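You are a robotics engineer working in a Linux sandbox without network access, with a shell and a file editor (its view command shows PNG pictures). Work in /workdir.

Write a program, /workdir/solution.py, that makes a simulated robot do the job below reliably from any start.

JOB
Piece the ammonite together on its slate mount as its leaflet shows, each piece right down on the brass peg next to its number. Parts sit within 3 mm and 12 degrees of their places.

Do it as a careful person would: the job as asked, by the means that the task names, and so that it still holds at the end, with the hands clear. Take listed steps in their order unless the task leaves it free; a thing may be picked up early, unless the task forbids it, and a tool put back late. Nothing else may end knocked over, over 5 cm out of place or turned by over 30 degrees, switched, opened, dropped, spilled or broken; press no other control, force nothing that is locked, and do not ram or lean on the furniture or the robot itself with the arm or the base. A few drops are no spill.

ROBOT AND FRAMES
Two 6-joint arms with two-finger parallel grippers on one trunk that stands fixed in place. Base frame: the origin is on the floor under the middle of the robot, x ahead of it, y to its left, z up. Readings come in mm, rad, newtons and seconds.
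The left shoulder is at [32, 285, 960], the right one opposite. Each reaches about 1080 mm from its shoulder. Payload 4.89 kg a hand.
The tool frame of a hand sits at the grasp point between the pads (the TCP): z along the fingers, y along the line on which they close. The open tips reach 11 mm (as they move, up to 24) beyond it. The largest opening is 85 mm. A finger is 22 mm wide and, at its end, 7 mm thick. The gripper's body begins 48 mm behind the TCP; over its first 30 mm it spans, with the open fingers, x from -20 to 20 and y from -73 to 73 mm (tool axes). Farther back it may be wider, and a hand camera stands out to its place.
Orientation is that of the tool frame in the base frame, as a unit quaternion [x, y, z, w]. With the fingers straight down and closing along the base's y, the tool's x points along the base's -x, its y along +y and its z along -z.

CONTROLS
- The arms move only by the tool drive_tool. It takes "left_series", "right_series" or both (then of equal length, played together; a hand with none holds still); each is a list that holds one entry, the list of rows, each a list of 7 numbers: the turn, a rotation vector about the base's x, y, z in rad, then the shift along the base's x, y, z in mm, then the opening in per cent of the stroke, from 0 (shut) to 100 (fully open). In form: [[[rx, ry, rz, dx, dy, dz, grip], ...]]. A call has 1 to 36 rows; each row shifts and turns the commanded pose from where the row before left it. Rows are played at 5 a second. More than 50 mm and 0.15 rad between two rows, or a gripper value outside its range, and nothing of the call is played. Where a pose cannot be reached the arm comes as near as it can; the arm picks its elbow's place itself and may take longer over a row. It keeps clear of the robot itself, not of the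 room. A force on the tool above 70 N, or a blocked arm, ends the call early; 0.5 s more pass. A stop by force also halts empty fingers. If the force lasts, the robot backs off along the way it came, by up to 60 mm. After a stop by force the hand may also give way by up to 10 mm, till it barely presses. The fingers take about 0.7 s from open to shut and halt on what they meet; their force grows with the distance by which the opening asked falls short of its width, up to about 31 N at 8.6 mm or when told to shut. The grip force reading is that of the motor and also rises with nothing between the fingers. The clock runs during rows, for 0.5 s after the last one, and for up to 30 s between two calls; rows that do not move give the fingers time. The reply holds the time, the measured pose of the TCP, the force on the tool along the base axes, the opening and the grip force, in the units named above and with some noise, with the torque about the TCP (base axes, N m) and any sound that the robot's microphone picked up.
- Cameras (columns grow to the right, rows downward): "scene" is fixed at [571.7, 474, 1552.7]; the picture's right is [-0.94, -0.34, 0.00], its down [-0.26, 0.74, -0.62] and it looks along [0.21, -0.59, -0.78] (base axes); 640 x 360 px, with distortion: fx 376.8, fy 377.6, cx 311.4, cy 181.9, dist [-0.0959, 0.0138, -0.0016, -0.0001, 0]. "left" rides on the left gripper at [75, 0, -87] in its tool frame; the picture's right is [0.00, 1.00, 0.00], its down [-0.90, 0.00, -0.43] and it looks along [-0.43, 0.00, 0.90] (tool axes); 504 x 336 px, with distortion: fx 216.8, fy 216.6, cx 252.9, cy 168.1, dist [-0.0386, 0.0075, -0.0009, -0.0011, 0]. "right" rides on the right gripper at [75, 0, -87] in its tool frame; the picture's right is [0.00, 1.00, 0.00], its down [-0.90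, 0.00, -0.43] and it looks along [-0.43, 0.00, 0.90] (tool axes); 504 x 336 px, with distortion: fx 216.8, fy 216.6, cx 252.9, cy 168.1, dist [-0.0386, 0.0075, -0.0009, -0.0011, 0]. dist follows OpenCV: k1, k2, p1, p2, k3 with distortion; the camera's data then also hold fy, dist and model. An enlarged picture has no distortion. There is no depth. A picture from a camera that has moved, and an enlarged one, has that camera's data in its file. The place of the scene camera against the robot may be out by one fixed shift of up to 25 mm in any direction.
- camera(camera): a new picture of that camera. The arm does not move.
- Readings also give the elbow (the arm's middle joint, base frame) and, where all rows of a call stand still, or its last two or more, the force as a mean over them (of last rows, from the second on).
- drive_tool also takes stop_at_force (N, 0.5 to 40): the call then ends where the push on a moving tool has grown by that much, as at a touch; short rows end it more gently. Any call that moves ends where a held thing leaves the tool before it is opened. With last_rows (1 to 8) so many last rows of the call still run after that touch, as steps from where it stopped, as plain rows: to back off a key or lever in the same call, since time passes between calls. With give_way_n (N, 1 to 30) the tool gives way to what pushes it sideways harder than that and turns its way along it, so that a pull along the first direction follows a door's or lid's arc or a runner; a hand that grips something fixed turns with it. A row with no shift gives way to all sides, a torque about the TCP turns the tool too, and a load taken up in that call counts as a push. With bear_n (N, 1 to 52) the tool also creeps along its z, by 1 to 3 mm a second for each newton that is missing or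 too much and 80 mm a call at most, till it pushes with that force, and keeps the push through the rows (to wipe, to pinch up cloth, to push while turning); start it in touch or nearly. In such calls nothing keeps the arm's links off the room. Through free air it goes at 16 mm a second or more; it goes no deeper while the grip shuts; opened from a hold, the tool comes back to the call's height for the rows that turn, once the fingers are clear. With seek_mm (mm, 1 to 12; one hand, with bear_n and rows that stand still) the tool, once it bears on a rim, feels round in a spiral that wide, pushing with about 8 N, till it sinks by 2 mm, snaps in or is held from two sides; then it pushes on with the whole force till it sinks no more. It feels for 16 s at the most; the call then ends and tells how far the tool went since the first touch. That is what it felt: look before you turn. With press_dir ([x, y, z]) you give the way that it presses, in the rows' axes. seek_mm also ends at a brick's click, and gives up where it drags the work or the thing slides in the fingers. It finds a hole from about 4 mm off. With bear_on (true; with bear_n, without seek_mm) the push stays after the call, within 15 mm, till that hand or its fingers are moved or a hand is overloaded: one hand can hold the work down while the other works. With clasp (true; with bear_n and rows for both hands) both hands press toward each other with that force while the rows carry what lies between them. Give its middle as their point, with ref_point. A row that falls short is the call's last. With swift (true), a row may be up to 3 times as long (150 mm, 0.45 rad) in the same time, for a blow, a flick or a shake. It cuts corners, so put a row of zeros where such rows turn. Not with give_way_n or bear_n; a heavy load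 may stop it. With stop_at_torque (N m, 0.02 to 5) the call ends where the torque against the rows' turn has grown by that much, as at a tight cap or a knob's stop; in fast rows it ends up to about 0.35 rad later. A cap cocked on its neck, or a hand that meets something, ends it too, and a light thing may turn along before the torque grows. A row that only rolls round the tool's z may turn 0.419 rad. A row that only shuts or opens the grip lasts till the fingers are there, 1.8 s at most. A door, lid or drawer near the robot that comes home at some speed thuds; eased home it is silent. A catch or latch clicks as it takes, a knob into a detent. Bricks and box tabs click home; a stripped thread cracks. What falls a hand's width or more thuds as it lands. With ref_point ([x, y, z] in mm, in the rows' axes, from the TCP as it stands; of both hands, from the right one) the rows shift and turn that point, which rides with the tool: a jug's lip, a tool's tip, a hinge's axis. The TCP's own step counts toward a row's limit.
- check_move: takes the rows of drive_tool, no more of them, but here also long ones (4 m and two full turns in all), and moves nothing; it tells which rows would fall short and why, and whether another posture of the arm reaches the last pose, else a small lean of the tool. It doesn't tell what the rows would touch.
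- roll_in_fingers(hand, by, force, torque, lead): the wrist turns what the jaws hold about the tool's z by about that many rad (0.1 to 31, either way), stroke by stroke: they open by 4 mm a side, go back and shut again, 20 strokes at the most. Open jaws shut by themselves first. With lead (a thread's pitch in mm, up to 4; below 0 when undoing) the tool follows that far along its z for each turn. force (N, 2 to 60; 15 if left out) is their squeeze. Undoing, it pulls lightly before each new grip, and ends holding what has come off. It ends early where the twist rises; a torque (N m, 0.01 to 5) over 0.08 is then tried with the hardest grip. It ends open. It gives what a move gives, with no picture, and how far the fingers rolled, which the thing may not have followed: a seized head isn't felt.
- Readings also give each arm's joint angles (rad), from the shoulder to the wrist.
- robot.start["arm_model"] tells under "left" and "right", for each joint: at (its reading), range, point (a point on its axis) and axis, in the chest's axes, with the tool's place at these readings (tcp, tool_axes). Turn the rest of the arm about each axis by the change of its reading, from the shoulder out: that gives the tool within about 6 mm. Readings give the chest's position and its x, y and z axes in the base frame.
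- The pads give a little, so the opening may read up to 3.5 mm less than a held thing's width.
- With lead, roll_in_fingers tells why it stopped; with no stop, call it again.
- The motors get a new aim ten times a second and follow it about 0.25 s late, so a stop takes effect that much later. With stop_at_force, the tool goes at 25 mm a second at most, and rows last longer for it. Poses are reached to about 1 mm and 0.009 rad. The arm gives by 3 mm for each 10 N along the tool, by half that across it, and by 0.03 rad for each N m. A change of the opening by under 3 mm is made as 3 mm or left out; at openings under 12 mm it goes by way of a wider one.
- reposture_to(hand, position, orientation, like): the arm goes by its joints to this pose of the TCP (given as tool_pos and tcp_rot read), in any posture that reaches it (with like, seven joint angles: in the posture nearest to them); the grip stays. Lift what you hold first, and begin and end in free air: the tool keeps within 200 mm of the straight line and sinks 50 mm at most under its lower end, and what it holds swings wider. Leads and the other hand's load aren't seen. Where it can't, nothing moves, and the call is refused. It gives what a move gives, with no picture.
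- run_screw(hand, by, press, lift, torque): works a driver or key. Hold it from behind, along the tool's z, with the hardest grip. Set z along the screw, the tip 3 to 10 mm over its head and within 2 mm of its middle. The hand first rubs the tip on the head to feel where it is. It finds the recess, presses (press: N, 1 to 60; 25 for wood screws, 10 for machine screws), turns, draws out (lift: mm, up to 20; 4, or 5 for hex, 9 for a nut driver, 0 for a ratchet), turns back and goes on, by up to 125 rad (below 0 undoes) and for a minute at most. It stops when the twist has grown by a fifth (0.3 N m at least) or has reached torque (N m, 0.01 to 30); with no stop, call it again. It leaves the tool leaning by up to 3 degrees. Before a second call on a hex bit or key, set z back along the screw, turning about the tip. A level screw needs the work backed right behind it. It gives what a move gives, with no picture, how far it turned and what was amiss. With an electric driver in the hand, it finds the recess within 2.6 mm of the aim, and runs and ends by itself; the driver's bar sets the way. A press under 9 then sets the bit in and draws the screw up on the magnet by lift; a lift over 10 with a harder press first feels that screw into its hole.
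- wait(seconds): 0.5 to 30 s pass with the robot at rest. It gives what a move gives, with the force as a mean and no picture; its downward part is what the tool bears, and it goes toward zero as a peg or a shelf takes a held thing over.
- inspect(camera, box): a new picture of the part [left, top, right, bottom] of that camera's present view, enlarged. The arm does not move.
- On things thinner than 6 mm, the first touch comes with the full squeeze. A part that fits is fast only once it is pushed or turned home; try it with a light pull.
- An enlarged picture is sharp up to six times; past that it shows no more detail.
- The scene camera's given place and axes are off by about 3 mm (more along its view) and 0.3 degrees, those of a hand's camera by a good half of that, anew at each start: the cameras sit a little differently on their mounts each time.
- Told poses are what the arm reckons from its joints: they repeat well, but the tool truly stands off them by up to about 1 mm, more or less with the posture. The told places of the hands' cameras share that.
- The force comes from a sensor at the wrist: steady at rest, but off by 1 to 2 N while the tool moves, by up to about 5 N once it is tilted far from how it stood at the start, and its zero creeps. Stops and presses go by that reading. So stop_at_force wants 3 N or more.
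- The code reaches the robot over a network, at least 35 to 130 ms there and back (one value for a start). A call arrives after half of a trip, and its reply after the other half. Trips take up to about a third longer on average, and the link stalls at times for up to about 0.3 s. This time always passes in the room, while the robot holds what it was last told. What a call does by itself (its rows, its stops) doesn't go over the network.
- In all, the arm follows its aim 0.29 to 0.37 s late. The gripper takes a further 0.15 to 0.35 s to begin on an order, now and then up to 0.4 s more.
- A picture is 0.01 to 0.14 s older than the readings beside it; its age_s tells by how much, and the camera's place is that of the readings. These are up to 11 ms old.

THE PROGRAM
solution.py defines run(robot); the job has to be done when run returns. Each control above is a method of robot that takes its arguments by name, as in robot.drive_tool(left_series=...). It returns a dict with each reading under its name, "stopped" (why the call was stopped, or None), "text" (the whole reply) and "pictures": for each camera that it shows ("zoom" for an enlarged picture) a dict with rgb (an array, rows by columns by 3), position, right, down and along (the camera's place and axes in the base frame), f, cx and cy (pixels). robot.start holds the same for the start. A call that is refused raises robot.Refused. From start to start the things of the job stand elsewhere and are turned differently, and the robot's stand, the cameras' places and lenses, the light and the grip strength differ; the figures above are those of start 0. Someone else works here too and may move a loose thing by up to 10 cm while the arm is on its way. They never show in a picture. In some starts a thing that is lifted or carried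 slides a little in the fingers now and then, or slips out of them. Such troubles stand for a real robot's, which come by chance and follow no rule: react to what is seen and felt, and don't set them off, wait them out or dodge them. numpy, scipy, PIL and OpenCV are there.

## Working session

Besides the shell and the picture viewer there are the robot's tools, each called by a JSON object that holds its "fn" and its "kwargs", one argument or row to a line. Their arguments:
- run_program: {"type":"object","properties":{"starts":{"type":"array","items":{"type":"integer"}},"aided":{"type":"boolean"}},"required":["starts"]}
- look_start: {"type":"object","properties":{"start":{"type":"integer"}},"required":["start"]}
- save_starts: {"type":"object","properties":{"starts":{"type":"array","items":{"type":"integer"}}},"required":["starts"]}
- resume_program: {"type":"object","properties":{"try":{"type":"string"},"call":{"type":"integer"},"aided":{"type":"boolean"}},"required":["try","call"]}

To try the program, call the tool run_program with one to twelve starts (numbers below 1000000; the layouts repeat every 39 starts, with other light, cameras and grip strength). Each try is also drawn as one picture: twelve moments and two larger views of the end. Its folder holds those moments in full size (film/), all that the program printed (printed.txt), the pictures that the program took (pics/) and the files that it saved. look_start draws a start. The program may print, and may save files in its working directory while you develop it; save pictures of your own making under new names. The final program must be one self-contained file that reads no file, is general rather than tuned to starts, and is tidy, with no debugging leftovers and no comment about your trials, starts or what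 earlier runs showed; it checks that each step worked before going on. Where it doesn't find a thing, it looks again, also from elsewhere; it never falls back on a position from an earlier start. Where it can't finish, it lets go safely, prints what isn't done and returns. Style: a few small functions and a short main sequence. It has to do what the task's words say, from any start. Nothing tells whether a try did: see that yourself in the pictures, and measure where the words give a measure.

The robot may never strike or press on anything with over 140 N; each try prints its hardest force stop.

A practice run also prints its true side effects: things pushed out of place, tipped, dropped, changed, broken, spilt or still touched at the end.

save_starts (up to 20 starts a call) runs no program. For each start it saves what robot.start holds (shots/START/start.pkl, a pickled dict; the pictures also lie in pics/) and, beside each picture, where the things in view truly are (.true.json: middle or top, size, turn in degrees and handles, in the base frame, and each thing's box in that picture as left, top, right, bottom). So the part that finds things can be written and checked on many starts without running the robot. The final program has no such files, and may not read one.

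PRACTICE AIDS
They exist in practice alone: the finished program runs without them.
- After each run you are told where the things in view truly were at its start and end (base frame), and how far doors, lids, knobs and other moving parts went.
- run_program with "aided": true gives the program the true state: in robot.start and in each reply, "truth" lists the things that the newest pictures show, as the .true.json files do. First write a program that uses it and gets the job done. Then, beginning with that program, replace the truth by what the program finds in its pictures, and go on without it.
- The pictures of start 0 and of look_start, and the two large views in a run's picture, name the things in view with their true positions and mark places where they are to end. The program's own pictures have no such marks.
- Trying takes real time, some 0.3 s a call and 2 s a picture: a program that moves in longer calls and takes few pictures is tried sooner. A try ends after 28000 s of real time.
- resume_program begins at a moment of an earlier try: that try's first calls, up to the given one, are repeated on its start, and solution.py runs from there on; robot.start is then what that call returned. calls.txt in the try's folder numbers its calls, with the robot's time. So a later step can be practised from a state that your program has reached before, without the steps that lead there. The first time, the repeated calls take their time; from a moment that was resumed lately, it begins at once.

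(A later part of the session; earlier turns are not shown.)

```bash
cd /workdir && ls && wc -l src/*.py && cat dev/build.sh && cat src/a_kit.py
```

```text
dev
pics
runs
shots
solution.py
src
start0
  181 src/a_kit.py
  221 src/b_see.py
   58 src/b_stray.py
  121 src/c_arm.py
  248 src/d_plan.py
  271 src/e_job.py
 1100 total
cd /workdir
python - "$@" <<'PY'
import glob,sys
t=''.join(open(f).read() for f in sorted(glob.glob('src/[a-z]_*.py')))
t=t.replace('#GLYPHS\n',open('dev/glyphs.txt').read())
open('dev/sol.py','w').write(t)
open('solution.py','w').write(t+''.join(open(f).read() for f in sys.argv[1:]))
PY
"""Piece the ammonite together on its slate mount.

Lengths are in mm and angles in rad. A pose is a 4 x 4 matrix. The mount's frame has its origin on the
slate under the middle of the spiral. A piece's frame has its origin in the middle of its underside,
where the slot for the peg is, with x pointing away from the middle of the spiral.
"""
from collections import namedtuple
from functools import lru_cache
from itertools import islice, product

import cv2
import numpy as np
from numpy.linalg import inv, norm
from scipy.ndimage import gaussian_filter1d, map_coordinates
from scipy.optimize import least_squares, minimize
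from scipy.sparse.csgraph import dijkstra
from scipy.spatial import ConvexHull
from scipy.spatial.transform import Rotation

# The kit: where the spiral is cut, and the numbers in the leaflet's order.
CUTS = np.radians([156, 208, 250, 300, 338, 384, 418, 461, 493, 534, 564, 602, 630, 665, 695])
NUMBERS = range(1, len(CUTS))
SLATE_CORNERS = np.array([[-117, -125, 0], [133, -125, 0], [133, 95, 0], [-117, 95, 0]], float)
SLATE_THICKNESS = 18
PEG_HEIGHT = 7
# How far outside the spiral the slate's outer numbers are printed.
NUMBER_GAPS = {5: 4.85, 6: 4.85, 7: 4.85, 8: 4.85, 9: 5.85, 10: 5.4, 11: 6.3, 12: 5.8, 13: 5.9, 14: 5.7}

# Outlines of the printed figures as "right,down" corners; a label's radius is 200.
FIGURES = {
#GLYPHS
}


# ---------------------------------------------------------------- poses

def pose(place=(0, 0, 0), turn=(0, 0, 0)):
    matrix = np.eye(4)
    matrix[:3, :3] = Rotation.from_rotvec(turn).as_matrix()
    matrix[:3, 3] = place
    return matrix


def spin(angle):
    return pose(turn=(0, 0, angle))


def raised(frame, height):
    return pose((0, 0, height)) @ frame


def backed(tool, distance):
    return tool @ pose((0, 0, -distance))


def carry(frame, points):
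    return np.asarray(points, float) @ frame[:3, :3].T + frame[:3, 3]


def turn_of(frame):
    return Rotation.from_matrix(frame[:3, :3]).as_rotvec()


def heading(vector):
    return np.arctan2(vector[1], vector[0])


def lean_of(frame, axis=1):
    """The turn that tilts a frame's z away from straight up (axis 1) or straight down (axis -1)."""
    hinge = np.cross([0, 0, axis], frame[:3, 2])
    return hinge / max(norm(hinge), 1e-9) * np.arctan2(norm(hinge), axis * frame[2, 2])


def apart(one, other):
    """Distance and angle between two poses."""
    return norm((one - other)[:3, 3]), norm(turn_of(one @ inv(other)))


def wrap(angle):
    return (angle + np.pi) % (2 * np.pi) - np.pi


# ---------------------------------------------------------------- the kit's shape

def whorl(angle):
    """Outer radius of the shell; the inner one is half of it."""
    return 108 * 2 ** ((angle - CUTS[-1]) / (2 * np.pi))


def polar(radius, angle, height=0):
    return np.stack(np.broadcast_arrays(radius * np.cos(angle), radius * np.sin(angle), height), -1)


def shell(angle, across):
    """Point on the shell's back; across runs from -1 at the inner wall to 1 at the outer one."""
    radius = whorl(angle)
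    dome = 0.36 + 0.64 * (1 - np.abs(across) ** 2.8) ** (1 / 2.8)
    return polar(0.75 * radius + across * (radius / 4 - 0.66), angle, (6.35 + 0.3116 * radius) * dome)


def middle(number):
    return (CUTS[number - 1] + CUTS[number]) / 2


def height(number):
    return shell(middle(number), 0)[2]


@lru_cache(None)
def seat(number):
    """Pose of a piece on the mount."""
    return spin(middle(number)) @ pose((0.75 * whorl(middle(number)), 0, 0))


def centre_of(number):
    return np.array([0, 0, 0.43 * height(number)])


def shell_points(first, last, count):
    """Points all through the shell between two angles."""
    back = shell(np.linspace(first, last, count)[:, None], np.sin(np.linspace(-np.pi / 2, np.pi / 2, 17)))
    return np.vstack([back.reshape(-1, 3) * [1, 1, share] for share in (0, 0.5, 1)])


@lru_cache(None)
def solid(number):
    """Points all through a piece."""
    return carry(inv(seat(number)), shell_points(CUTS[number - 1] + 0.012, CUTS[number] - 0.012, 17))


def block(xs, ys, zs):
    return np.array(list(product(xs, ys, zs)), float)


CORE = shell_points(CUTS[0] - 2 * np.pi, CUTS[0], 60) * [1, 1, 0.62]
PEG = block((-6, 0, 6), (-2, 2), (0, PEG_HEIGHT))


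def in_shell(points, first, last, margin, flatten=1.0):
    """Whether any of these points of the mount's frame is within margin of the shell between two angles."""
    radius, centre = np.hypot(points[:, 0], points[:, 1]) + 1e-6, (first + last) / 2
    angle = centre + wrap(np.arctan2(points[:, 1], points[:, 0]) - centre)
    across = (np.abs(radius - 0.75 * whorl(angle)) - margin) / (whorl(angle) / 4 - 0.66)
    over = (across < 1) & (np.abs(angle - centre) < (last - first) / 2 + margin / radius)
    return (points[over, 2] < shell(angle[over], across[over].clip(0, 1))[:, 2] * flatten + margin).any()


def over_slate(points, margin):
    return ((points[:, :2] > SLATE_CORNERS[0, :2] - margin) & (points[:, :2] < SLATE_CORNERS[2, :2] + margin)).all(1)


def label_radius(number):
    return min(0.161 * whorl(middle(number)), 9.05)


def on_label(number, spots):
    """Points of a piece under these (right, down) spots of its label."""
    radius, size = whorl(middle(number)), label_radius(number)
    angle = middle(number) + spots[..., 0] * size / (0.75 * radius)
    across = spots[..., 1] * size / (1 + 2.75 / radius) / (radius / 4 - 0.66)
    return carry(inv(seat(number)), shell(angle, across.clip(-1, 1)))


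def numeral(number):
    """Outlines of a printed number, in label radii."""
    text = f"{number}." if number in (6, 9) else str(number)
    widths = np.array([100 if figure == "." else 200 for figure in text])
    centres = np.cumsum(widths) - widths / 2 - widths.sum() / 2
    scale = (0.714 if number > 9 else 1) / 200
    return [(np.array([corner.split(",") for corner in outline.split()], float) + [centre, 0]) * scale
            for figure, centre in zip(text, centres) for outline in FIGURES[figure].split("/")]


def dashes(lines, spacing, closed=False):
    """Cut lines into short stretches, each given by its two ends."""
    found = []
    for line in lines:
        for start, end in zip(line, np.roll(line, -1, 0) if closed else line[1:]):
            count = max(1, round(norm(end - start) / spacing))
            found += [start + np.outer([i + 0.45, i + 0.55], end - start) / count for i in range(count)]
    return np.array(found)
```

```bash
cd /workdir && cat src/b_see.py
```

```text
# ---------------------------------------------------------------- pictures

class View:
    """A picture and the pose of its camera."""

    def __init__(self, picture, correction=np.eye(4)):
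        axes = np.stack([picture[axis] for axis in ("right", "down", "along")], 1)
        self.told = pose(picture["position"], Rotation.from_matrix(axes).as_rotvec())
        self.camera = self.told @ correction
        self.rgb = picture["rgb"].astype(np.float32)
        self.focal = np.array([picture["f"], picture.get("fy", picture["f"])])
        self.centre = np.array([picture["cx"], picture["cy"]])
        self.lens = picture.get("dist", np.zeros(5))

    def project(self, points):
        seen = carry(inv(self.camera), points)
        x, y = (np.clip(seen[..., i] / np.maximum(seen[..., 2], 1e-3), -2, 2) for i in (0, 1))
        k1, k2, p1, p2, k3 = self.lens
        r2 = x * x + y * y
        bulge = 1 + r2 * (k1 + r2 * (k2 + r2 * k3))
        bent = [x * bulge + 2 * p1 * x * y + p2 * (r2 + 2 * x * x),
                y * bulge + 2 * p2 * x * y + p1 * (r2 + 2 * y * y)]
        return np.stack(bent, -1) * self.focal + self.centre

    def scale(self, point):
        """Pixels per mm at a point."""
        return self.focal[0] / max(carry(inv(self.camera), point)[2], 1)

    def colours(self, pixels):
        """The colours on a grid of pixels, NaN outside the picture."""
        return cv2.remap(self.rgb, pixels.astype(np.float32), None, cv2.INTER_LINEAR,
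                         borderValue=(np.nan,) * 3)

    def flattened(self, frame, reach, step):
        """Points and brightness of a square in a frame's x-y plane; rows run along x, columns along y."""
        axis = np.arange(-reach, reach + step / 2, step)
        points = np.stack(np.broadcast_arrays(axis[:, None], axis, 0), -1)
        return points, np.nan_to_num(self.colours(self.project(carry(frame, points))).min(2), nan=255)


def ink_edge(colours, blur):
    """Strength of a step from dark to bright along each row."""
    return gaussian_filter1d(colours.min(2), blur, order=1) * blur * 2.5


def any_edge(colours, blur):
    return norm(gaussian_filter1d(colours, blur, axis=1, order=1), axis=2) * blur * 2.5


def white_line(colours, blur):
    smooth, side = gaussian_filter1d(colours.min(2), blur), int(4 * blur)
    flanks = np.array([np.roll(smooth, side, 1), np.roll(smooth, -side, 1)])
    return np.where(smooth - flanks.max(0) > 10, smooth - flanks.mean(0), 0)


def locate(view, stretches, strength, width, span):
    """Search span mm to either side of each stretch: is it seen, at which pixel, and across what."""
    ends, scale = view.project(stretches), view.scale(stretches.mean((0, 1)))
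    along = ends[:, 1] - ends[:, 0]
    across = along[:, ::-1] * [1, -1] / (norm(along, axis=1, keepdims=True) + 1e-9)
    blur = max(1.2, 2 * width * scale)
    rim, count = int(5 * blur), max(3, int(2 * span * scale))
    offsets = np.arange(-count - rim, count + rim + 1) / 2
    colours = view.colours(ends.mean(1)[:, None] + offsets[:, None] * across[:, None])
    score = np.nan_to_num(strength(colours, blur))[:, rim:-rim]
    peak = score[:, 1:-1].argmax(1) + 1
    before, top, after = (score[np.arange(len(score)), peak + i] for i in (-1, 0, 1))
    offset = offsets[peak + rim] + (before - after) / (4 * np.minimum(before - 2 * top + after, -1e-6))
    seen = (top > 11) & (top >= np.maximum(before, after)) & np.isfinite(colours).all((1, 2))
    return seen, ends.mean(1) + offset[:, None] * across, across / scale


def track(view, marks, guess, slack, spans):
    """Fit a thing's pose to a picture of its marks, within slack of the guess.

    Returns the pose and, for each set of marks, how many were found where the pose puts them.
    """
    shift, pixel = np.zeros(6), 1 / view.scale(guess[:3, 3])
    noise, stiffness = 0.04 + 0.35 * pixel, 1 / np.square(slack)
    points = np.concatenate([stretches.mean(1) for stretches, _, _ in marks])
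    for span in np.maximum(spans, 1.5 * pixel):
        now = guess @ pose(shift[:3], shift[3:])
        hits = [locate(view, carry(now, stretches), strength, width, span) for stretches, strength, width in marks]
        seen, pixels, across = map(np.concatenate, zip(*hits))

        def misses(trial):
            return ((view.project(carry(guess @ pose(trial[:3], trial[3:]), points)) - pixels) * across).sum(1)

        for _ in range(4):
            miss = misses(shift)
            slopes = np.stack([(misses(shift + step) - miss) / 1e-5 for step in np.eye(6) * 1e-5], 1)
            weighted = slopes.T * seen / (1 + (2.5 * miss / span) ** 2) ** 2 / noise ** 2
            shift -= np.linalg.solve(weighted @ slopes + np.diag(stiffness), weighted @ miss + stiffness * shift)
    found = np.split(seen & (np.abs(misses(shift)) < span / 2), np.cumsum([len(hit[0]) for hit in hits])[:-1])
    return guess @ pose(shift[:3], shift[3:]), [part.sum() for part in found]


# ---------------------------------------------------------------- finding the mount

@lru_cache(None)
def printed_marks(covered):
    """Stretches of the white lines and numbers that this many pieces leave bare on the slate."""
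    angles = np.arange(CUTS[covered] + 0.05, CUTS[-1], 0.03)
    lines = [polar(whorl(angles) - 0.5, angles)]
    lines += [polar(whorl(cut) * np.array([0.55, 0.96]), cut) for cut in CUTS[min(covered + 1, 14):]]
    figures = [np.c_[outline[::-1] * [1, -1] * (6.3 if number > 9 else 5.8), np.zeros(len(outline))]
               + polar(whorl(middle(number)) + gap, middle(number))
               for number, gap in NUMBER_GAPS.items() for outline in numeral(number)]
    return [(dashes(lines, 2), white_line, 0.25), (dashes(figures, 2, closed=True), ink_edge, 0.15)]


def spot_mount(view, centre, marks):
    """Rough pose of the mount within 300 mm of centre, whose height is taken for that of the slate."""
    step, size = 1.5, 80
    points, grey = view.flattened(pose(centre), 420, step)
    ridges = cv2.morphologyEx(grey, cv2.MORPH_TOPHAT, np.ones((5, 5)))
    ridges = cv2.GaussianBlur(np.minimum(ridges, 40), (0, 0), 1.2)
    spots = np.concatenate([stretches[:, 0] for stretches, _, _ in marks])
    best = (-np.inf, None)
    for angle in np.radians(np.arange(0, 360, 2)):
        pattern = np.zeros((2 * size + 1, 2 * size + 1), np.float32)
        pattern[tuple(np.round(carry(spin(angle), spots)[:, :2] / step + size).astype(int).T)] = 1
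        pattern = cv2.GaussianBlur(pattern, (0, 0), 1) - cv2.GaussianBlur(pattern, (0, 0), 3)
        _, score, _, (column, row) = cv2.minMaxLoc(cv2.matchTemplate(ridges, pattern, cv2.TM_CCORR))
        if score > best[0]:
            best = (score, pose(centre + points[row + size, column + size], (0, 0, angle)))
    return best[1]


def calibrate(views, mounts):
    """How a hand's camera truly sits, and the mount's pose, from its fits in views from several sides."""
    def misfit(trial):
        correction, mount = pose(trial[:3], trial[3:6]), mounts[0] @ pose(trial[6:9], trial[9:])
        gaps = [inv(mount) @ view.told @ correction @ inv(view.camera) @ seen for view, seen in zip(views, mounts)]
        return np.r_[np.ravel([[*gap[:3, 3], *150 * turn_of(gap)] for gap in gaps]),
                     trial[:3] / 10, trial[3:6] * 50, lean_of(mount) * 300]

    best = least_squares(misfit, np.zeros(12), x_scale=np.repeat([1, 0.01, 1, 0.01], 3), loss="soft_l1").x
    return pose(best[:3], best[3:6]), mounts[0] @ pose(best[6:9], best[9:])


# ---------------------------------------------------------------- finding the pieces

LABEL_DISC = (np.hypot(*np.mgrid[-12:13, -12:13]) < 11).astype(np.float32)
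PIECE_SLACK = (10, 10, 1.5, 0.03, 0.03, 0.3)


@lru_cache(None)
def label_patterns(number):
    """The label's picture, 12 pixels to its radius, at every 10 degrees that the piece may be turned."""
    drawing = np.zeros((125, 125), np.float32)
    cv2.fillPoly(drawing, [np.round(outline * 60 + 62).astype(np.int32) for outline in numeral(number)], 1)
    patterns = []
    for degrees in range(0, 360, 10):
        turned = cv2.warpAffine(drawing, cv2.getRotationMatrix2D((62, 62), degrees, 1), (125, 125))
        pattern = cv2.GaussianBlur(turned, (0, 0), 3.5)[2::5, 2::5]
        pattern = (pattern - pattern[LABEL_DISC > 0].mean()) * LABEL_DISC
        patterns.append(pattern / norm(pattern))
    return patterns


def spot_labels(view, number, frame, reach):
    """Rough poses, in a frame's x-y plane and within reach of its origin, at which a piece's label matches."""
    size = label_radius(number)
    points, grey = view.flattened(frame @ pose((0, 0, height(number))), reach + size, size / 12.5)
    paper = cv2.morphologyEx(grey, cv2.MORPH_CLOSE, np.ones((7, 7)))
    ink = cv2.GaussianBlur((paper - grey) / (paper + 20), (0, 0), 0.7)
    total, squares = (cv2.matchTemplate(image, LABEL_DISC, cv2.TM_CCORR) for image in (ink, ink ** 2))
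    spread = np.sqrt(np.maximum(squares - total ** 2 / LABEL_DISC.sum(), 0.05 ** 2 * LABEL_DISC.sum()))
    scores = np.array([cv2.matchTemplate(ink, pattern, cv2.TM_CCORR) for pattern in label_patterns(number)])
    best = scores.max(0) / spread
    peaks = np.argwhere((best > 0.6) & (best == cv2.dilate(best, np.ones((25, 25)))))
    guesses = []
    for row, column in sorted(peaks, key=lambda peak: -best[tuple(peak)])[:4]:
        score = scores[:, row, column]
        guesses += [frame @ pose(points[row + 12, column + 12], (0, 0, np.radians(10 * turn)))
                    for turn in (score.argmax(), score.argmax() - 18) if score[turn] > 0.8 * score.max()]
    return guesses


@lru_cache(None)
def piece_marks(number, end=None):
    """Stretches of a piece's number and label and, if asked for, of the foot of one of its two ends."""
    rim = polar(1, np.linspace(2 * np.pi, 0, 41))[:, :2]
    marks = [(on_label(number, dashes(numeral(number), 0.08, closed=True)), ink_edge, 0.12),
             (on_label(number, dashes([rim], 1)), ink_edge, 0.12)]
    if end is not None:
        cut = CUTS[number - 1 + end]
        foot = polar(whorl(cut) * np.array([0.56, 0.92]), cut) + polar(0.69 - 1.38 * end, cut + np.pi / 2)
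        marks.append((carry(inv(seat(number)), dashes([foot], 1)), any_edge, 0.15))
    return marks


def read_labels(view, frame, reach, numbers=NUMBERS):
    """Poses, by number, of the pieces that stand about in a frame's x-y plane within reach of its origin."""
    fits = []
    for number in numbers:
        marks = piece_marks(number)
        for guess in spot_labels(view, number, frame, reach):
            piece, (ink, rim) = track(view, marks, guess, PIECE_SLACK, (1.5, 1, 0.6, 0.5))
            if ink > 0.75 * len(marks[0][0]) and rim > 0.25 * len(marks[1][0]):
                fits.append(((ink + 2 * rim) * label_radius(number), number, piece))
    pieces, taken = {}, []
    for _, number, piece in sorted(fits, key=lambda fit: -fit[0]):
        pixel = view.project(carry(piece, [0, 0, height(number)]))
        if all(norm(pixel - other) > 12 * view.scale(piece[:3, 3]) for other in taken):
            pieces.setdefault(number, piece)
            taken.append(pixel)
    return pieces


def measure_piece(arm, number, guess, by_end=True):
    """The exact pose of a piece that is near the guess and near the camera, or None if it is not there."""
    view = arm.zoom(carry(guess, [0, 0, height(number) / 2]), 14 + height(number) / 2)
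    piece = view and read_labels(view, guess, 14).get(number)
    if piece is None or not by_end:
        return piece
    end = int(carry(inv(piece), view.camera[:3, 3])[1] > 0)
    return track(view, piece_marks(number, end), piece, PIECE_SLACK, (1, 0.6, 0.4))[0]
```

```bash
cd /workdir && cat src/b_stray.py src/c_arm.py
```

```text
# ---------------------------------------------------------------- finding a piece that has tipped over

def warmth(colours):
    return (colours[..., 0] - colours[..., 2]) / (colours.sum(-1) + 30)


def paint(image, view, points, value):
    """Fill the outline that a body with these points has in a view."""
    return cv2.fillConvexPoly(image, cv2.convexHull((view.project(points) * 8).astype(np.int32)), value, shift=3)


def stray_stone(view, slate_warmth, bodies):
    """For each pixel, how much it speaks for a stray piece; nothing where a known body is in the way."""
    colours = cv2.medianBlur(view.rgb, 3)
    warmer, light = warmth(colours) - slate_warmth, colours.sum(2) + 30
    evidence = np.select([warmer > 0.015 + 15 / light, warmer < -0.04, light > 560], [1, -1, 0.5], -0.5).astype(np.float32)
    for points in bodies:
        paint(evidence, view, points, 0)
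    return evidence


def spot_stray(views, evidence, number, places):
    """Which of these places shows a piece-sized lump of stone in all views, and how clearly."""
    scores = []
    for view, image in zip(views, evidence):
        size = 0.35 * height(number) * view.scale(places.mean(0))
        lumps = cv2.GaussianBlur(image, (0, 0), size) - cv2.GaussianBlur(image.clip(0, 1), (0, 0), 4 * size)
        scores.append(map_coordinates(lumps, view.project(places).T[::-1], order=1))
    score = np.mean(scores, 0)
    return places[score.argmax()], score.max()


def fit_outline(views, evidence, number, centre):
    """The pose, turned any way, in which a piece covers the most stone and the least else."""
    centring = pose(-centre_of(number))
    body = carry(centring, solid(number)[ConvexHull(solid(number)).vertices] * [1, 1, 0.97])

    def misfit(piece):
        masks = (paint(np.zeros(view.rgb.shape[:2], np.uint8), view, carry(piece, body), 1) for view in views)
        return -sum(cv2.mean(image, mask)[0] * cv2.countNonZero(mask) for image, mask in zip(evidence, masks))

    def polish(piece, steps, size):
        def moved(trial):
            return piece @ pose(trial[:3], trial[3:] * 2 / height(number))
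        options = {"maxfev": steps, "initial_simplex": size * np.eye(7, 6)}
        return moved(minimize(lambda trial: misfit(moved(trial)), np.zeros(6), method="Nelder-Mead", options=options).x)

    found = []
    for seed in range(2):
        pieces = [pose(centre, turn) for turn in Rotation.random(1000, random_state=seed).as_rotvec()]
        for keep, steps, size in ((30, 70, 4), (8, 200, 2), (2, 300, 1)):
            pieces = [polish(piece, steps, size) for piece in sorted(pieces, key=misfit)[:keep]]
        found = sorted(found + pieces, key=misfit)
        centre = found[0][:3, 3]
    print("  outline", [(round(misfit(g)), round(np.degrees(apart(g, found[0])[1]))) for g in found])  #DBG
    return found[0] @ centring


# ---------------------------------------------------------------- the arms

DOWN = pose(turn=(0, np.pi, 0))
CAMERA_DOWN = pose(turn=polar(np.pi, np.pi / 4))
STROKE = 85
FULL_STRETCH = 808
FULL_ROLL = np.radians(168)


class Setback(Exception):
    """A step did not work."""


class Arm:
    """One arm with its hand and its camera."""

    def __init__(self, robot, side):
        self.robot, self.side = robot, side
        self.sign = 1 if side == "left" else -1
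        self.root = np.add(robot.start["chest position"], robot.start["arm_model"][side]["point"][0])
        self.opening = STROKE
        self.read(robot.start)
        self.finder = View(robot.start["pictures"][side])
        self.mounting = inv(self.tool) @ self.finder.told
        self.correction = np.eye(4)
        self.slate_warmth = 0

    def read(self, reply):
        turn = Rotation.from_quat(reply[f"{self.side}_tcp_rot"]).as_rotvec()
        self.tool = pose(reply[f"{self.side}_tool_pos"], turn)
        self.width = reply[f"{self.side}_grip_width"]
        self.holding = reply[f"{self.side}_grasp_force"] > 8 and self.width > max(10, self.opening + 1)
        self.stopped = reply.get("stopped")
        self.reply = reply  #DBG

    def posture(self, tool):
        """How far the arm stretches for a pose, how far its wrist rolls, and the hand's unwrapped yaw."""
        wrist = tool[:3, 3] - 242 * tool[:3, 2] - self.root
        swing = heading(wrist) + self.sign * np.arcsin(134 / max(np.hypot(*wrist[:2]), 134))
        sideways = polar(1, swing + np.pi / 2)
        link = np.cross(tool[:3, 2], sideways)
        link /= norm(link)
        roll = np.arctan2(np.cross(link, tool[:3, 0]) @ tool[:3, 2], -link @ tool[:3, 0])
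        yaw = heading(-(pose(turn=-lean_of(tool, -1)) @ tool)[:3, 0])
        stretch = norm(wrist - 100 * link - sideways * (wrist @ sideways))
        return stretch, roll, swing + roll + wrap(yaw - swing - roll)

    def reaches(self, tool):
        stretch, roll, _ = self.posture(tool)
        return stretch < FULL_STRETCH and abs(roll) < FULL_ROLL

    def path(self, start, goal, step):
        """Poses on the straight way to goal; the wrist takes the way round that its joint allows."""
        ends = np.array([[*tool[:3, 3], *lean_of(tool, -1), self.posture(tool)[2]] for tool in (start, goal)])
        way = ends[1] - ends[0]
        count = int(max(norm(way[:3]) / step, (norm(way[3:6]) + abs(way[6])) / 0.14)) + 1
        return [pose(stop[:3], stop[3:6]) @ spin(stop[6]) @ DOWN for stop in np.linspace(*ends, count + 1)]

    def drive(self, rows, **options):
        """Play rows of turn and shift; False if the robot stopped them."""
        rows = [[*map(float, row), 100 * self.opening / STROKE] for row in rows]
        for first in range(0, len(rows), 36):
            self.read(self.robot.drive_tool(**{f"{self.side}_series": [rows[first:first + 36]]}, **options))
            if self.stopped:
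                return False
        return True

    def follow(self, path, **options):
        rows = [[*turn_of(b @ inv(a)), *(b - a)[:3, 3]] for a, b in zip([self.tool] + path[1:], path[1:])]
        return self.drive(rows + [np.zeros(6)] * 2, **options)

    def slide(self, goal, step=40, **options):
        """Go straight towards goal; False if the robot stopped on the way."""
        return self.follow(self.path(self.tool, goal, step), **options)

    def confirm(self, goal):
        if self.stopped or apart(goal, self.tool)[0] > 5:
            raise Setback(f"the {self.side} hand did not get where it was sent: {self.stopped}")

    def go(self, goal, step=40, **options):
        self.slide(goal, step, **options)
        self.confirm(goal)

    def grip(self, opening):
        self.opening = float(np.clip(opening, 0, STROKE))
        self.drive(np.zeros((3, 6)))

    def gaze(self, target, yaw, tilt, distance):
        """Pose from which the camera looks at target, tilted towards yaw, or the nearest one in reach."""
        camera = pose(target) @ spin(yaw) @ pose(turn=(0, -tilt, 0)) @ CAMERA_DOWN @ pose((0, 0, -distance))
        tool = camera @ inv(self.mounting)
        while self.posture(tool)[0] > FULL_STRETCH - 15:
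            tool = pose(polar(-5, heading(tool[:3, 3] - self.root))) @ tool
        return tool

    def settle(self, goal):
        """Creep onto goal; the joints do not follow the smallest steps at once."""
        for _ in range(5):
            way, turn = (goal - self.tool)[:3, 3], turn_of(goal @ inv(self.tool))
            if norm(way * [1, 1, 0.4]) < 0.45 and norm(turn) < 0.015:
                return
            self.drive([[*turn * (norm(turn) > 0.01), *way * (1 if norm(way) > 1.5 else 0.6)], np.zeros(6)])

    def zoom(self, point, reach):
        """Enlarged picture of what lies within reach of a point, or None if that is out of view."""
        self.finder.camera = self.tool @ self.mounting @ self.correction
        pixel, size = self.finder.project(point), np.array(self.finder.rgb.shape[1::-1])
        if (pixel < 10).any() or (pixel > size - 10).any():
            return None
        half = size * np.clip(reach * self.finder.scale(point) / size[1], 1 / 12, 1 / 2)
        pixel = np.clip(pixel, half, size - half)
        box = [int(edge) for edge in (*(pixel - half), *(pixel + half))]
        view = View(self.robot.inspect(camera=self.side, box=box)["pictures"]["zoom"], self.correction)
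        self.tool = view.told @ inv(self.mounting)
        return view

    def park(self):
        self.go(raised(self.tool, max(0, min(60, self.root[2] - self.tool[2, 3]))))
        self.go(pose(self.root + [430, 0, 60]) @ DOWN)
```

```bash
cd /workdir && cat src/d_plan.py
```

```text
# ---------------------------------------------------------------- grasps

Grasp = namedtuple("Grasp", "cost tool width early", defaults=[0])
SPIRAL_PITCH = np.arctan(np.log(2) / (2 * np.pi))
BY_ENDS = spin(-SPIRAL_PITCH)
BY_WALLS = spin(np.pi / 2 - SPIRAL_PITCH)
BY_FACES = pose(turn=(np.pi / 2, 0, 0))


def fingertip(opening):
    """How far the fingers reach beyond the tool's origin."""
    return np.interp(opening, [21, 38, 56, 70, 85], [23.7, 22.5, 19.6, 16, 10.6])


@lru_cache(None)
def hand_points(opening):
    """Points on the fingers, the gripper's body and the camera, in the tool's frame."""
    finger = np.vstack([block(np.linspace(-11, 11, 7), (0, 3.5, 7), (0, -4, -9, -17)),
                        block((-10, 0, 10), (0, 9, 17), (-18, -28, -38)),
                        block((-18, 0, 18), (0, 15, 30), (-42, -55))]) + [0, opening / 2, fingertip(opening)]
    return np.vstack([finger, finger * [1, -1, 1], block((-22, 22), np.linspace(-73, 73, 11), (-48, -78)),
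                      block((-45, 45), (-45, 0, 45), (-100, -150)), block((55, 75, 97), (-20, 0, 20), (-75, -110))])


@lru_cache(None)
def stance(side, pitch, cant):
    """The hand turned to either side, leaning by so many degrees along its pads and across them."""
    return spin(side * np.pi) @ DOWN @ pose(turn=(0, np.radians(pitch), 0)) @ pose(turn=(np.radians(cant), 0, 0))


def grasp(number, tips, cost):
    """The grasp that has the ends of the fingers at about this pose in a piece's frame."""
    local = carry(inv(tips), solid(number))
    held = local[(np.abs(local[:, 0]) < 11) & (local[:, 2] < 0), 1]
    width = np.ptp(held)
    return Grasp(cost, tips @ pose((0, held.min() + width / 2, -fingertip(width))), round(width))


@lru_cache(None)
def seating_grasps(number):
    """Grasps by the inner and the outer wall, which leave a piece's two ends free; best first.

    The fingers slip off the upper half of a piece. Where the inner whorl is in the way of a lower grasp,
    the piece is let go early: on its peg, but this many mm short of the slate.
    """
    found = []
    for side, pitch, cant, share in product((0, 1), range(-15, 46, 5), range(-12, 13, 4), np.arange(0.4, 0.65, 0.03)):
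        level = share + np.abs(np.sin(np.radians([pitch, cant]))) @ [-5, whorl(middle(number)) / 8] / height(number)
        cost = abs(pitch) / 10 + max(0, -pitch) / 10 + abs(cant) / 4 + max(0, level - 0.4) * 8 + max(0, level - 0.5) * 25
        if level < 0.57:
            hold = grasp(number, raised(BY_WALLS @ stance(side, pitch, cant), share * height(number)), cost)
            found += [hold._replace(cost=cost + early ** 2 / 10, early=early) for early in (0, 2, 3, 4)]
    return sorted(found, key=lambda hold: hold.cost)


def fetching_grasps(number, piece):
    """Grasps from above on a piece that may lie any way up; best first."""
    size, corner = height(number), solid(number)[np.argsort(solid(number)[:, 1])[[0, -1]], 0].mean()
    axes = [(0, raised(BY_WALLS, 0.42 * size)), (2, raised(BY_WALLS, 0.55 * size)), (1, raised(BY_FACES, size / 2)),
            (1.5, pose((corner - 2, 0, 0.35 * size)) @ BY_ENDS), (2.5, pose((corner - 2, 0, 0.1 * size)) @ BY_ENDS),
            (4, raised(BY_ENDS, 0.35 * size))]
    found = []
    for (cost, axis), side, pitch, cant in product(axes, (0, 1), range(0, 360, 10), (-10, 0, 10)):
        tips = axis @ stance(side, pitch, cant)
        lean = np.degrees(norm(lean_of(piece @ tips, -1)))
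        for shift, depth in product((-7, 0, 7), (0, 3, 7)) if lean < 55 else ():
            off_centre = abs(carry(inv(tips), centre_of(number))[0] - shift)
            found.append(grasp(number, tips @ pose((shift, 0, depth)),
                               cost + lean / 10 + abs(cant) / 5 + off_centre / 10 + (7 - depth) / 7))
    return sorted(found, key=lambda hold: hold.cost)


def resting_poses(number):
    """The ways in which a piece can lie on the table: upright, on either end, and on its outer wall."""
    half = (CUTS[number] - CUTS[number - 1]) / 2
    ups = [(0, 0, 1), (np.sin(half), np.cos(half), 0), (np.sin(half), -np.cos(half), 0), (-0.96, 0.13, -0.25)]
    turns = [pose(turn=Rotation.align_vectors([(0, 0, 1)], [up])[0].as_rotvec()) @ pose(-centre_of(number)) for up in ups]
    return [raised(turn, -carry(turn, solid(number))[:, 2].min()) for turn in turns]


# ---------------------------------------------------------------- planning

LOOK_HEIGHT = 50
RELEASE_GAP = 5
CARRY_MARGIN = 7
ENTRY = pose((10, 10, 0))
HANDOVER = (680, 0)


def standoff(number):
    """How far the open hand has to back off to be clear of a piece."""
    return 0.7 * height(number) + 8


class Scene:
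    """Where the mount and the loose pieces were last seen, and which pieces are fitted."""

    def __init__(self):
        self.mount = None
        self.loose = {}
        self.fitted = set()
        self.table = np.empty((0, 2), np.float32)

    def marks(self):
        return printed_marks(max(self.fitted, default=0))

    def on_table(self, place):
        return pose((place[0], place[1], self.mount[2, 3] - SLATE_THICKNESS))

    def add_table(self, points):
        """Things were seen standing at these points, so the table reaches that far."""
        self.table = cv2.convexHull(np.vstack([self.table, points[:, :2]], dtype=np.float32))[:, 0]

    def table_grid(self, step):
        grid = product(*map(np.arange, self.table.min(0), self.table.max(0), (step, step)))
        return [place for place in grid if cv2.pointPolygonTest(self.table, tuple(map(float, place)), True) > -10]

    def bodies(self, spare):
        """Points of each thing on the slate and of each loose piece but the spared one."""
        fixed = [CORE] + [carry(seat(number), solid(number) if number in self.fitted else PEG) for number in NUMBERS]
        return ([carry(self.mount, points) for points in fixed]
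                + [carry(piece, solid(number)) for number, piece in self.loose.items() if number != spare])

    def blocked(self, points, margin, spare=None):
        """Whether any of the points comes within margin of anything but the spared piece."""
        local = carry(inv(self.mount), points)
        low = local[local[:, 2] < PEG_HEIGHT + margin]
        return ((low[:, 2] < margin - SLATE_THICKNESS * ~over_slate(low, margin)).any()
                or any((np.abs(carry(inv(seat(number)), low)[:, :2]) < PEG.max(0)[:2] + margin).all(1).any()
                       for number in NUMBERS if len(low))
                or in_shell(local, CUTS[0] - 2 * np.pi, CUTS[0], margin, flatten=0.62)
                or any(in_shell(local, CUTS[number - 1], CUTS[number], margin) for number in self.fitted)
                or any(in_shell(carry(seat(number) @ inv(piece), points), CUTS[number - 1], CUTS[number], margin)
                       for number, piece in self.loose.items()
                       if number != spare and norm(points - piece[:3, 3], axis=1).min() < 65))

    def stands_free(self, number, piece):
        """Whether a piece in this pose stands upright on the table without touching anything."""
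        return (norm(lean_of(piece)) < 0.12 and abs(piece[2, 3] - self.on_table(piece[:3, 3])[2, 3]) < 5
                and not self.blocked(carry(raised(piece, 9), solid(number)), 2, number))

    def opening_for(self, arm, number, hold, piece):
        """The opening with which an arm can come down on a loose piece, or 0 if it cannot."""
        tool = piece @ hold.tool
        if all(map(arm.reaches, (tool, raised(tool, 30), raised(backed(tool, standoff(number)), LOOK_HEIGHT)))):
            for opening in (min(hold.width + gap, STROKE) for gap in (16, 12, 8)):
                if not self.blocked(carry(tool, hand_points(opening)), 1.5, number):
                    return opening
        return 0

    def can_seat(self, arm, number, hold):
        place = self.mount @ seat(number)
        tool = raised(place, hold.early) @ hold.tool
        return (arm.reaches(tool) and arm.reaches(raised(place @ ENTRY, 25) @ hold.tool)
                and not self.blocked(carry(tool, hand_points(hold.width + RELEASE_GAP)), 0.2, number))

    def free_places(self, number, near):
        """Places where a piece can be set down, clear of the other things; nearest first."""
        ring = polar(np.array([[0], [20], [38]]), np.arange(16) * np.pi / 8, 9).reshape(-1, 3)
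        places = map(self.on_table, self.table_grid(25))
        return sorted((place for place in places if not self.blocked(carry(place, ring), 8, number)),
                      key=lambda place: norm((place - near)[:2, 3]))

    def stops(self, arm, number, hold, rest, places):
        """Poses in which an arm can set down a piece that it holds in this way; least turned first."""
        if carry(rest @ hold.tool, hand_points(hold.width + 16))[:, 2].min() > 1.5:
            yaw = heading((self.loose[number] @ inv(rest))[:3, 0])
            for place, turn in product(places, np.radians(sorted(range(-180, 180, 30), key=abs))):
                stop = place @ spin(yaw + turn) @ rest
                if self.opening_for(arm, number, hold, stop) > hold.width + 10:
                    yield stop

    def plan(self, arms, number):
        """The arm, the grasp, and where on the table the piece has to go first, if it does."""
        piece = self.loose[number]
        seating = ((arm, hold) for hold in seating_grasps(number) for arm in arms if self.can_seat(arm, number, hold))
        seating = list(islice(seating, 150))
        seating = [(arm, hold) for arm, hold in seating if hold.cost < seating[0][1].cost + 1.6]
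        for arm, hold in seating if self.stands_free(number, piece) else ():
            if self.opening_for(arm, number, hold, piece):
                return arm, hold, None

        def ready(stop):
            """Whether the piece can be taken from here to its peg, even if it ends up a little off."""
            return any(all(self.opening_for(arm, number, hold, pose(polar(8, 0)) @ stop @ spin(slip)) for slip in (-0.2, 0.2))
                       for arm, hold in seating[:4])

        fetching = ((arm, hold) for hold in fetching_grasps(number, piece) for arm in arms
                    if self.opening_for(arm, number, hold, piece))
        fetching, places = list(islice(fetching, 300)), self.free_places(number, piece)
        upright, *tipped = resting_poses(number)
        setting = [(arm, hold) for arm, hold in fetching if next(self.stops(arm, number, hold, upright, places), None) is not None]
        for arm, hold in setting[:6]:
            for stop in filter(ready, self.stops(arm, number, hold, upright, places)):
                return arm, hold, stop
        places.sort(key=lambda place: norm(place[:2, 3] - HANDOVER))
        for rest, (arm, hold) in product([upright, *tipped], fetching):
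            for stop in self.stops(arm, number, hold, rest, places):
                return arm, hold, stop
        raise Setback(f"no way to take hold of piece {number}")

    def route(self, number, start, goal):
        """Corners of a way between two places that leads over level ground, where a piece would land upright."""
        cell, origin = 4, self.table.min(0) - 150
        slate = carry(self.mount, block(*map(np.arange, SLATE_CORNERS[0, :2], SLATE_CORNERS[2, :2], (2, 2)), [0]))
        points = np.vstack([slate, *self.bodies(number)])
        ground = np.full(((np.ptp(self.table, axis=0) + 300) // cell).astype(int), self.on_table(start)[2, 3])
        np.maximum.at(ground, tuple(((points[:, :2] - origin) // cell).astype(int).T), points[:, 2])
        footprint = cv2.getStructuringElement(cv2.MORPH_ELLIPSE, (2 * round(height(number) / cell) + 1,) * 2)
        toll = 1 + cv2.morphologyEx(ground, cv2.MORPH_GRADIENT, footprint)
        corners = np.array([start, goal, *self.table_grid(30)])
        samples = np.linspace(corners[:, None], corners[None], 50)
        tolls = toll[tuple(np.moveaxis(((samples - origin) // cell).astype(int), -1, 0))].mean(0)
        lengths = norm(corners[:, None] - corners, axis=2)
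        before = dijkstra(np.where(lengths < 200, tolls * lengths + 30, 0), indices=1, return_predecessors=True)[1]
        way = [0]
        while way[-1] != 1:
            way.append(before[way[-1]])
        return corners[way]

    def flight(self, arm, number, grip, goal):
        """The tool's poses for carrying a piece to over goal, as low as the things on the way allow."""
        start = arm.tool @ inv(grip)
        swing = arm.posture(goal @ grip)[2] - arm.posture(arm.tool)[2]
        tilt = turn_of(spin(-swing) @ goal @ inv(start))
        route = self.route(number, start[:2, 3], goal[:2, 3])
        route = np.vstack([route[:1], route, route[-1:]])
        done = np.cumsum(norm(np.diff(route, axis=0, prepend=route[:1]), axis=1) + 1e-3)

        def poses(shares):
            keys = np.c_[route, shares]
            counts = (np.abs(np.diff(keys, axis=0)) @ [1 / 28, 1 / 28, (abs(swing) + norm(tilt)) / 0.13]).astype(int) + 1
            steps = [keys[:1]] + [np.linspace(a, b, count + 1)[1:] for a, b, count in zip(keys, keys[1:], counts)]
            return [pose((x, y, max(start[2, 3], goal[2, 3])), (0, 0, swing * share)) @ pose(turn=tilt * share)
                    @ pose(-start[:3, 3]) @ arm.tool for x, y, share in np.vstack(steps)]

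        # The piece is turned on the way or, if the arm does not reach far enough for that, before or after.
        order = np.arange(len(route))
        path = min(map(poses, (done / done[-1], order > 0, order == order[-1])),
                   key=lambda tools: max(FULL_STRETCH, *(arm.posture(raised(tool, 25))[0] for tool in tools)))
        load = np.vstack([carry(inv(grip), solid(number)[::2]), hand_points(round(arm.width))])
        lift = 12
        for tool in path:
            while self.blocked(carry(raised(tool, lift), load), CARRY_MARGIN, number):
                lift += 3
        return [raised(tool, lift) for tool in path]
```

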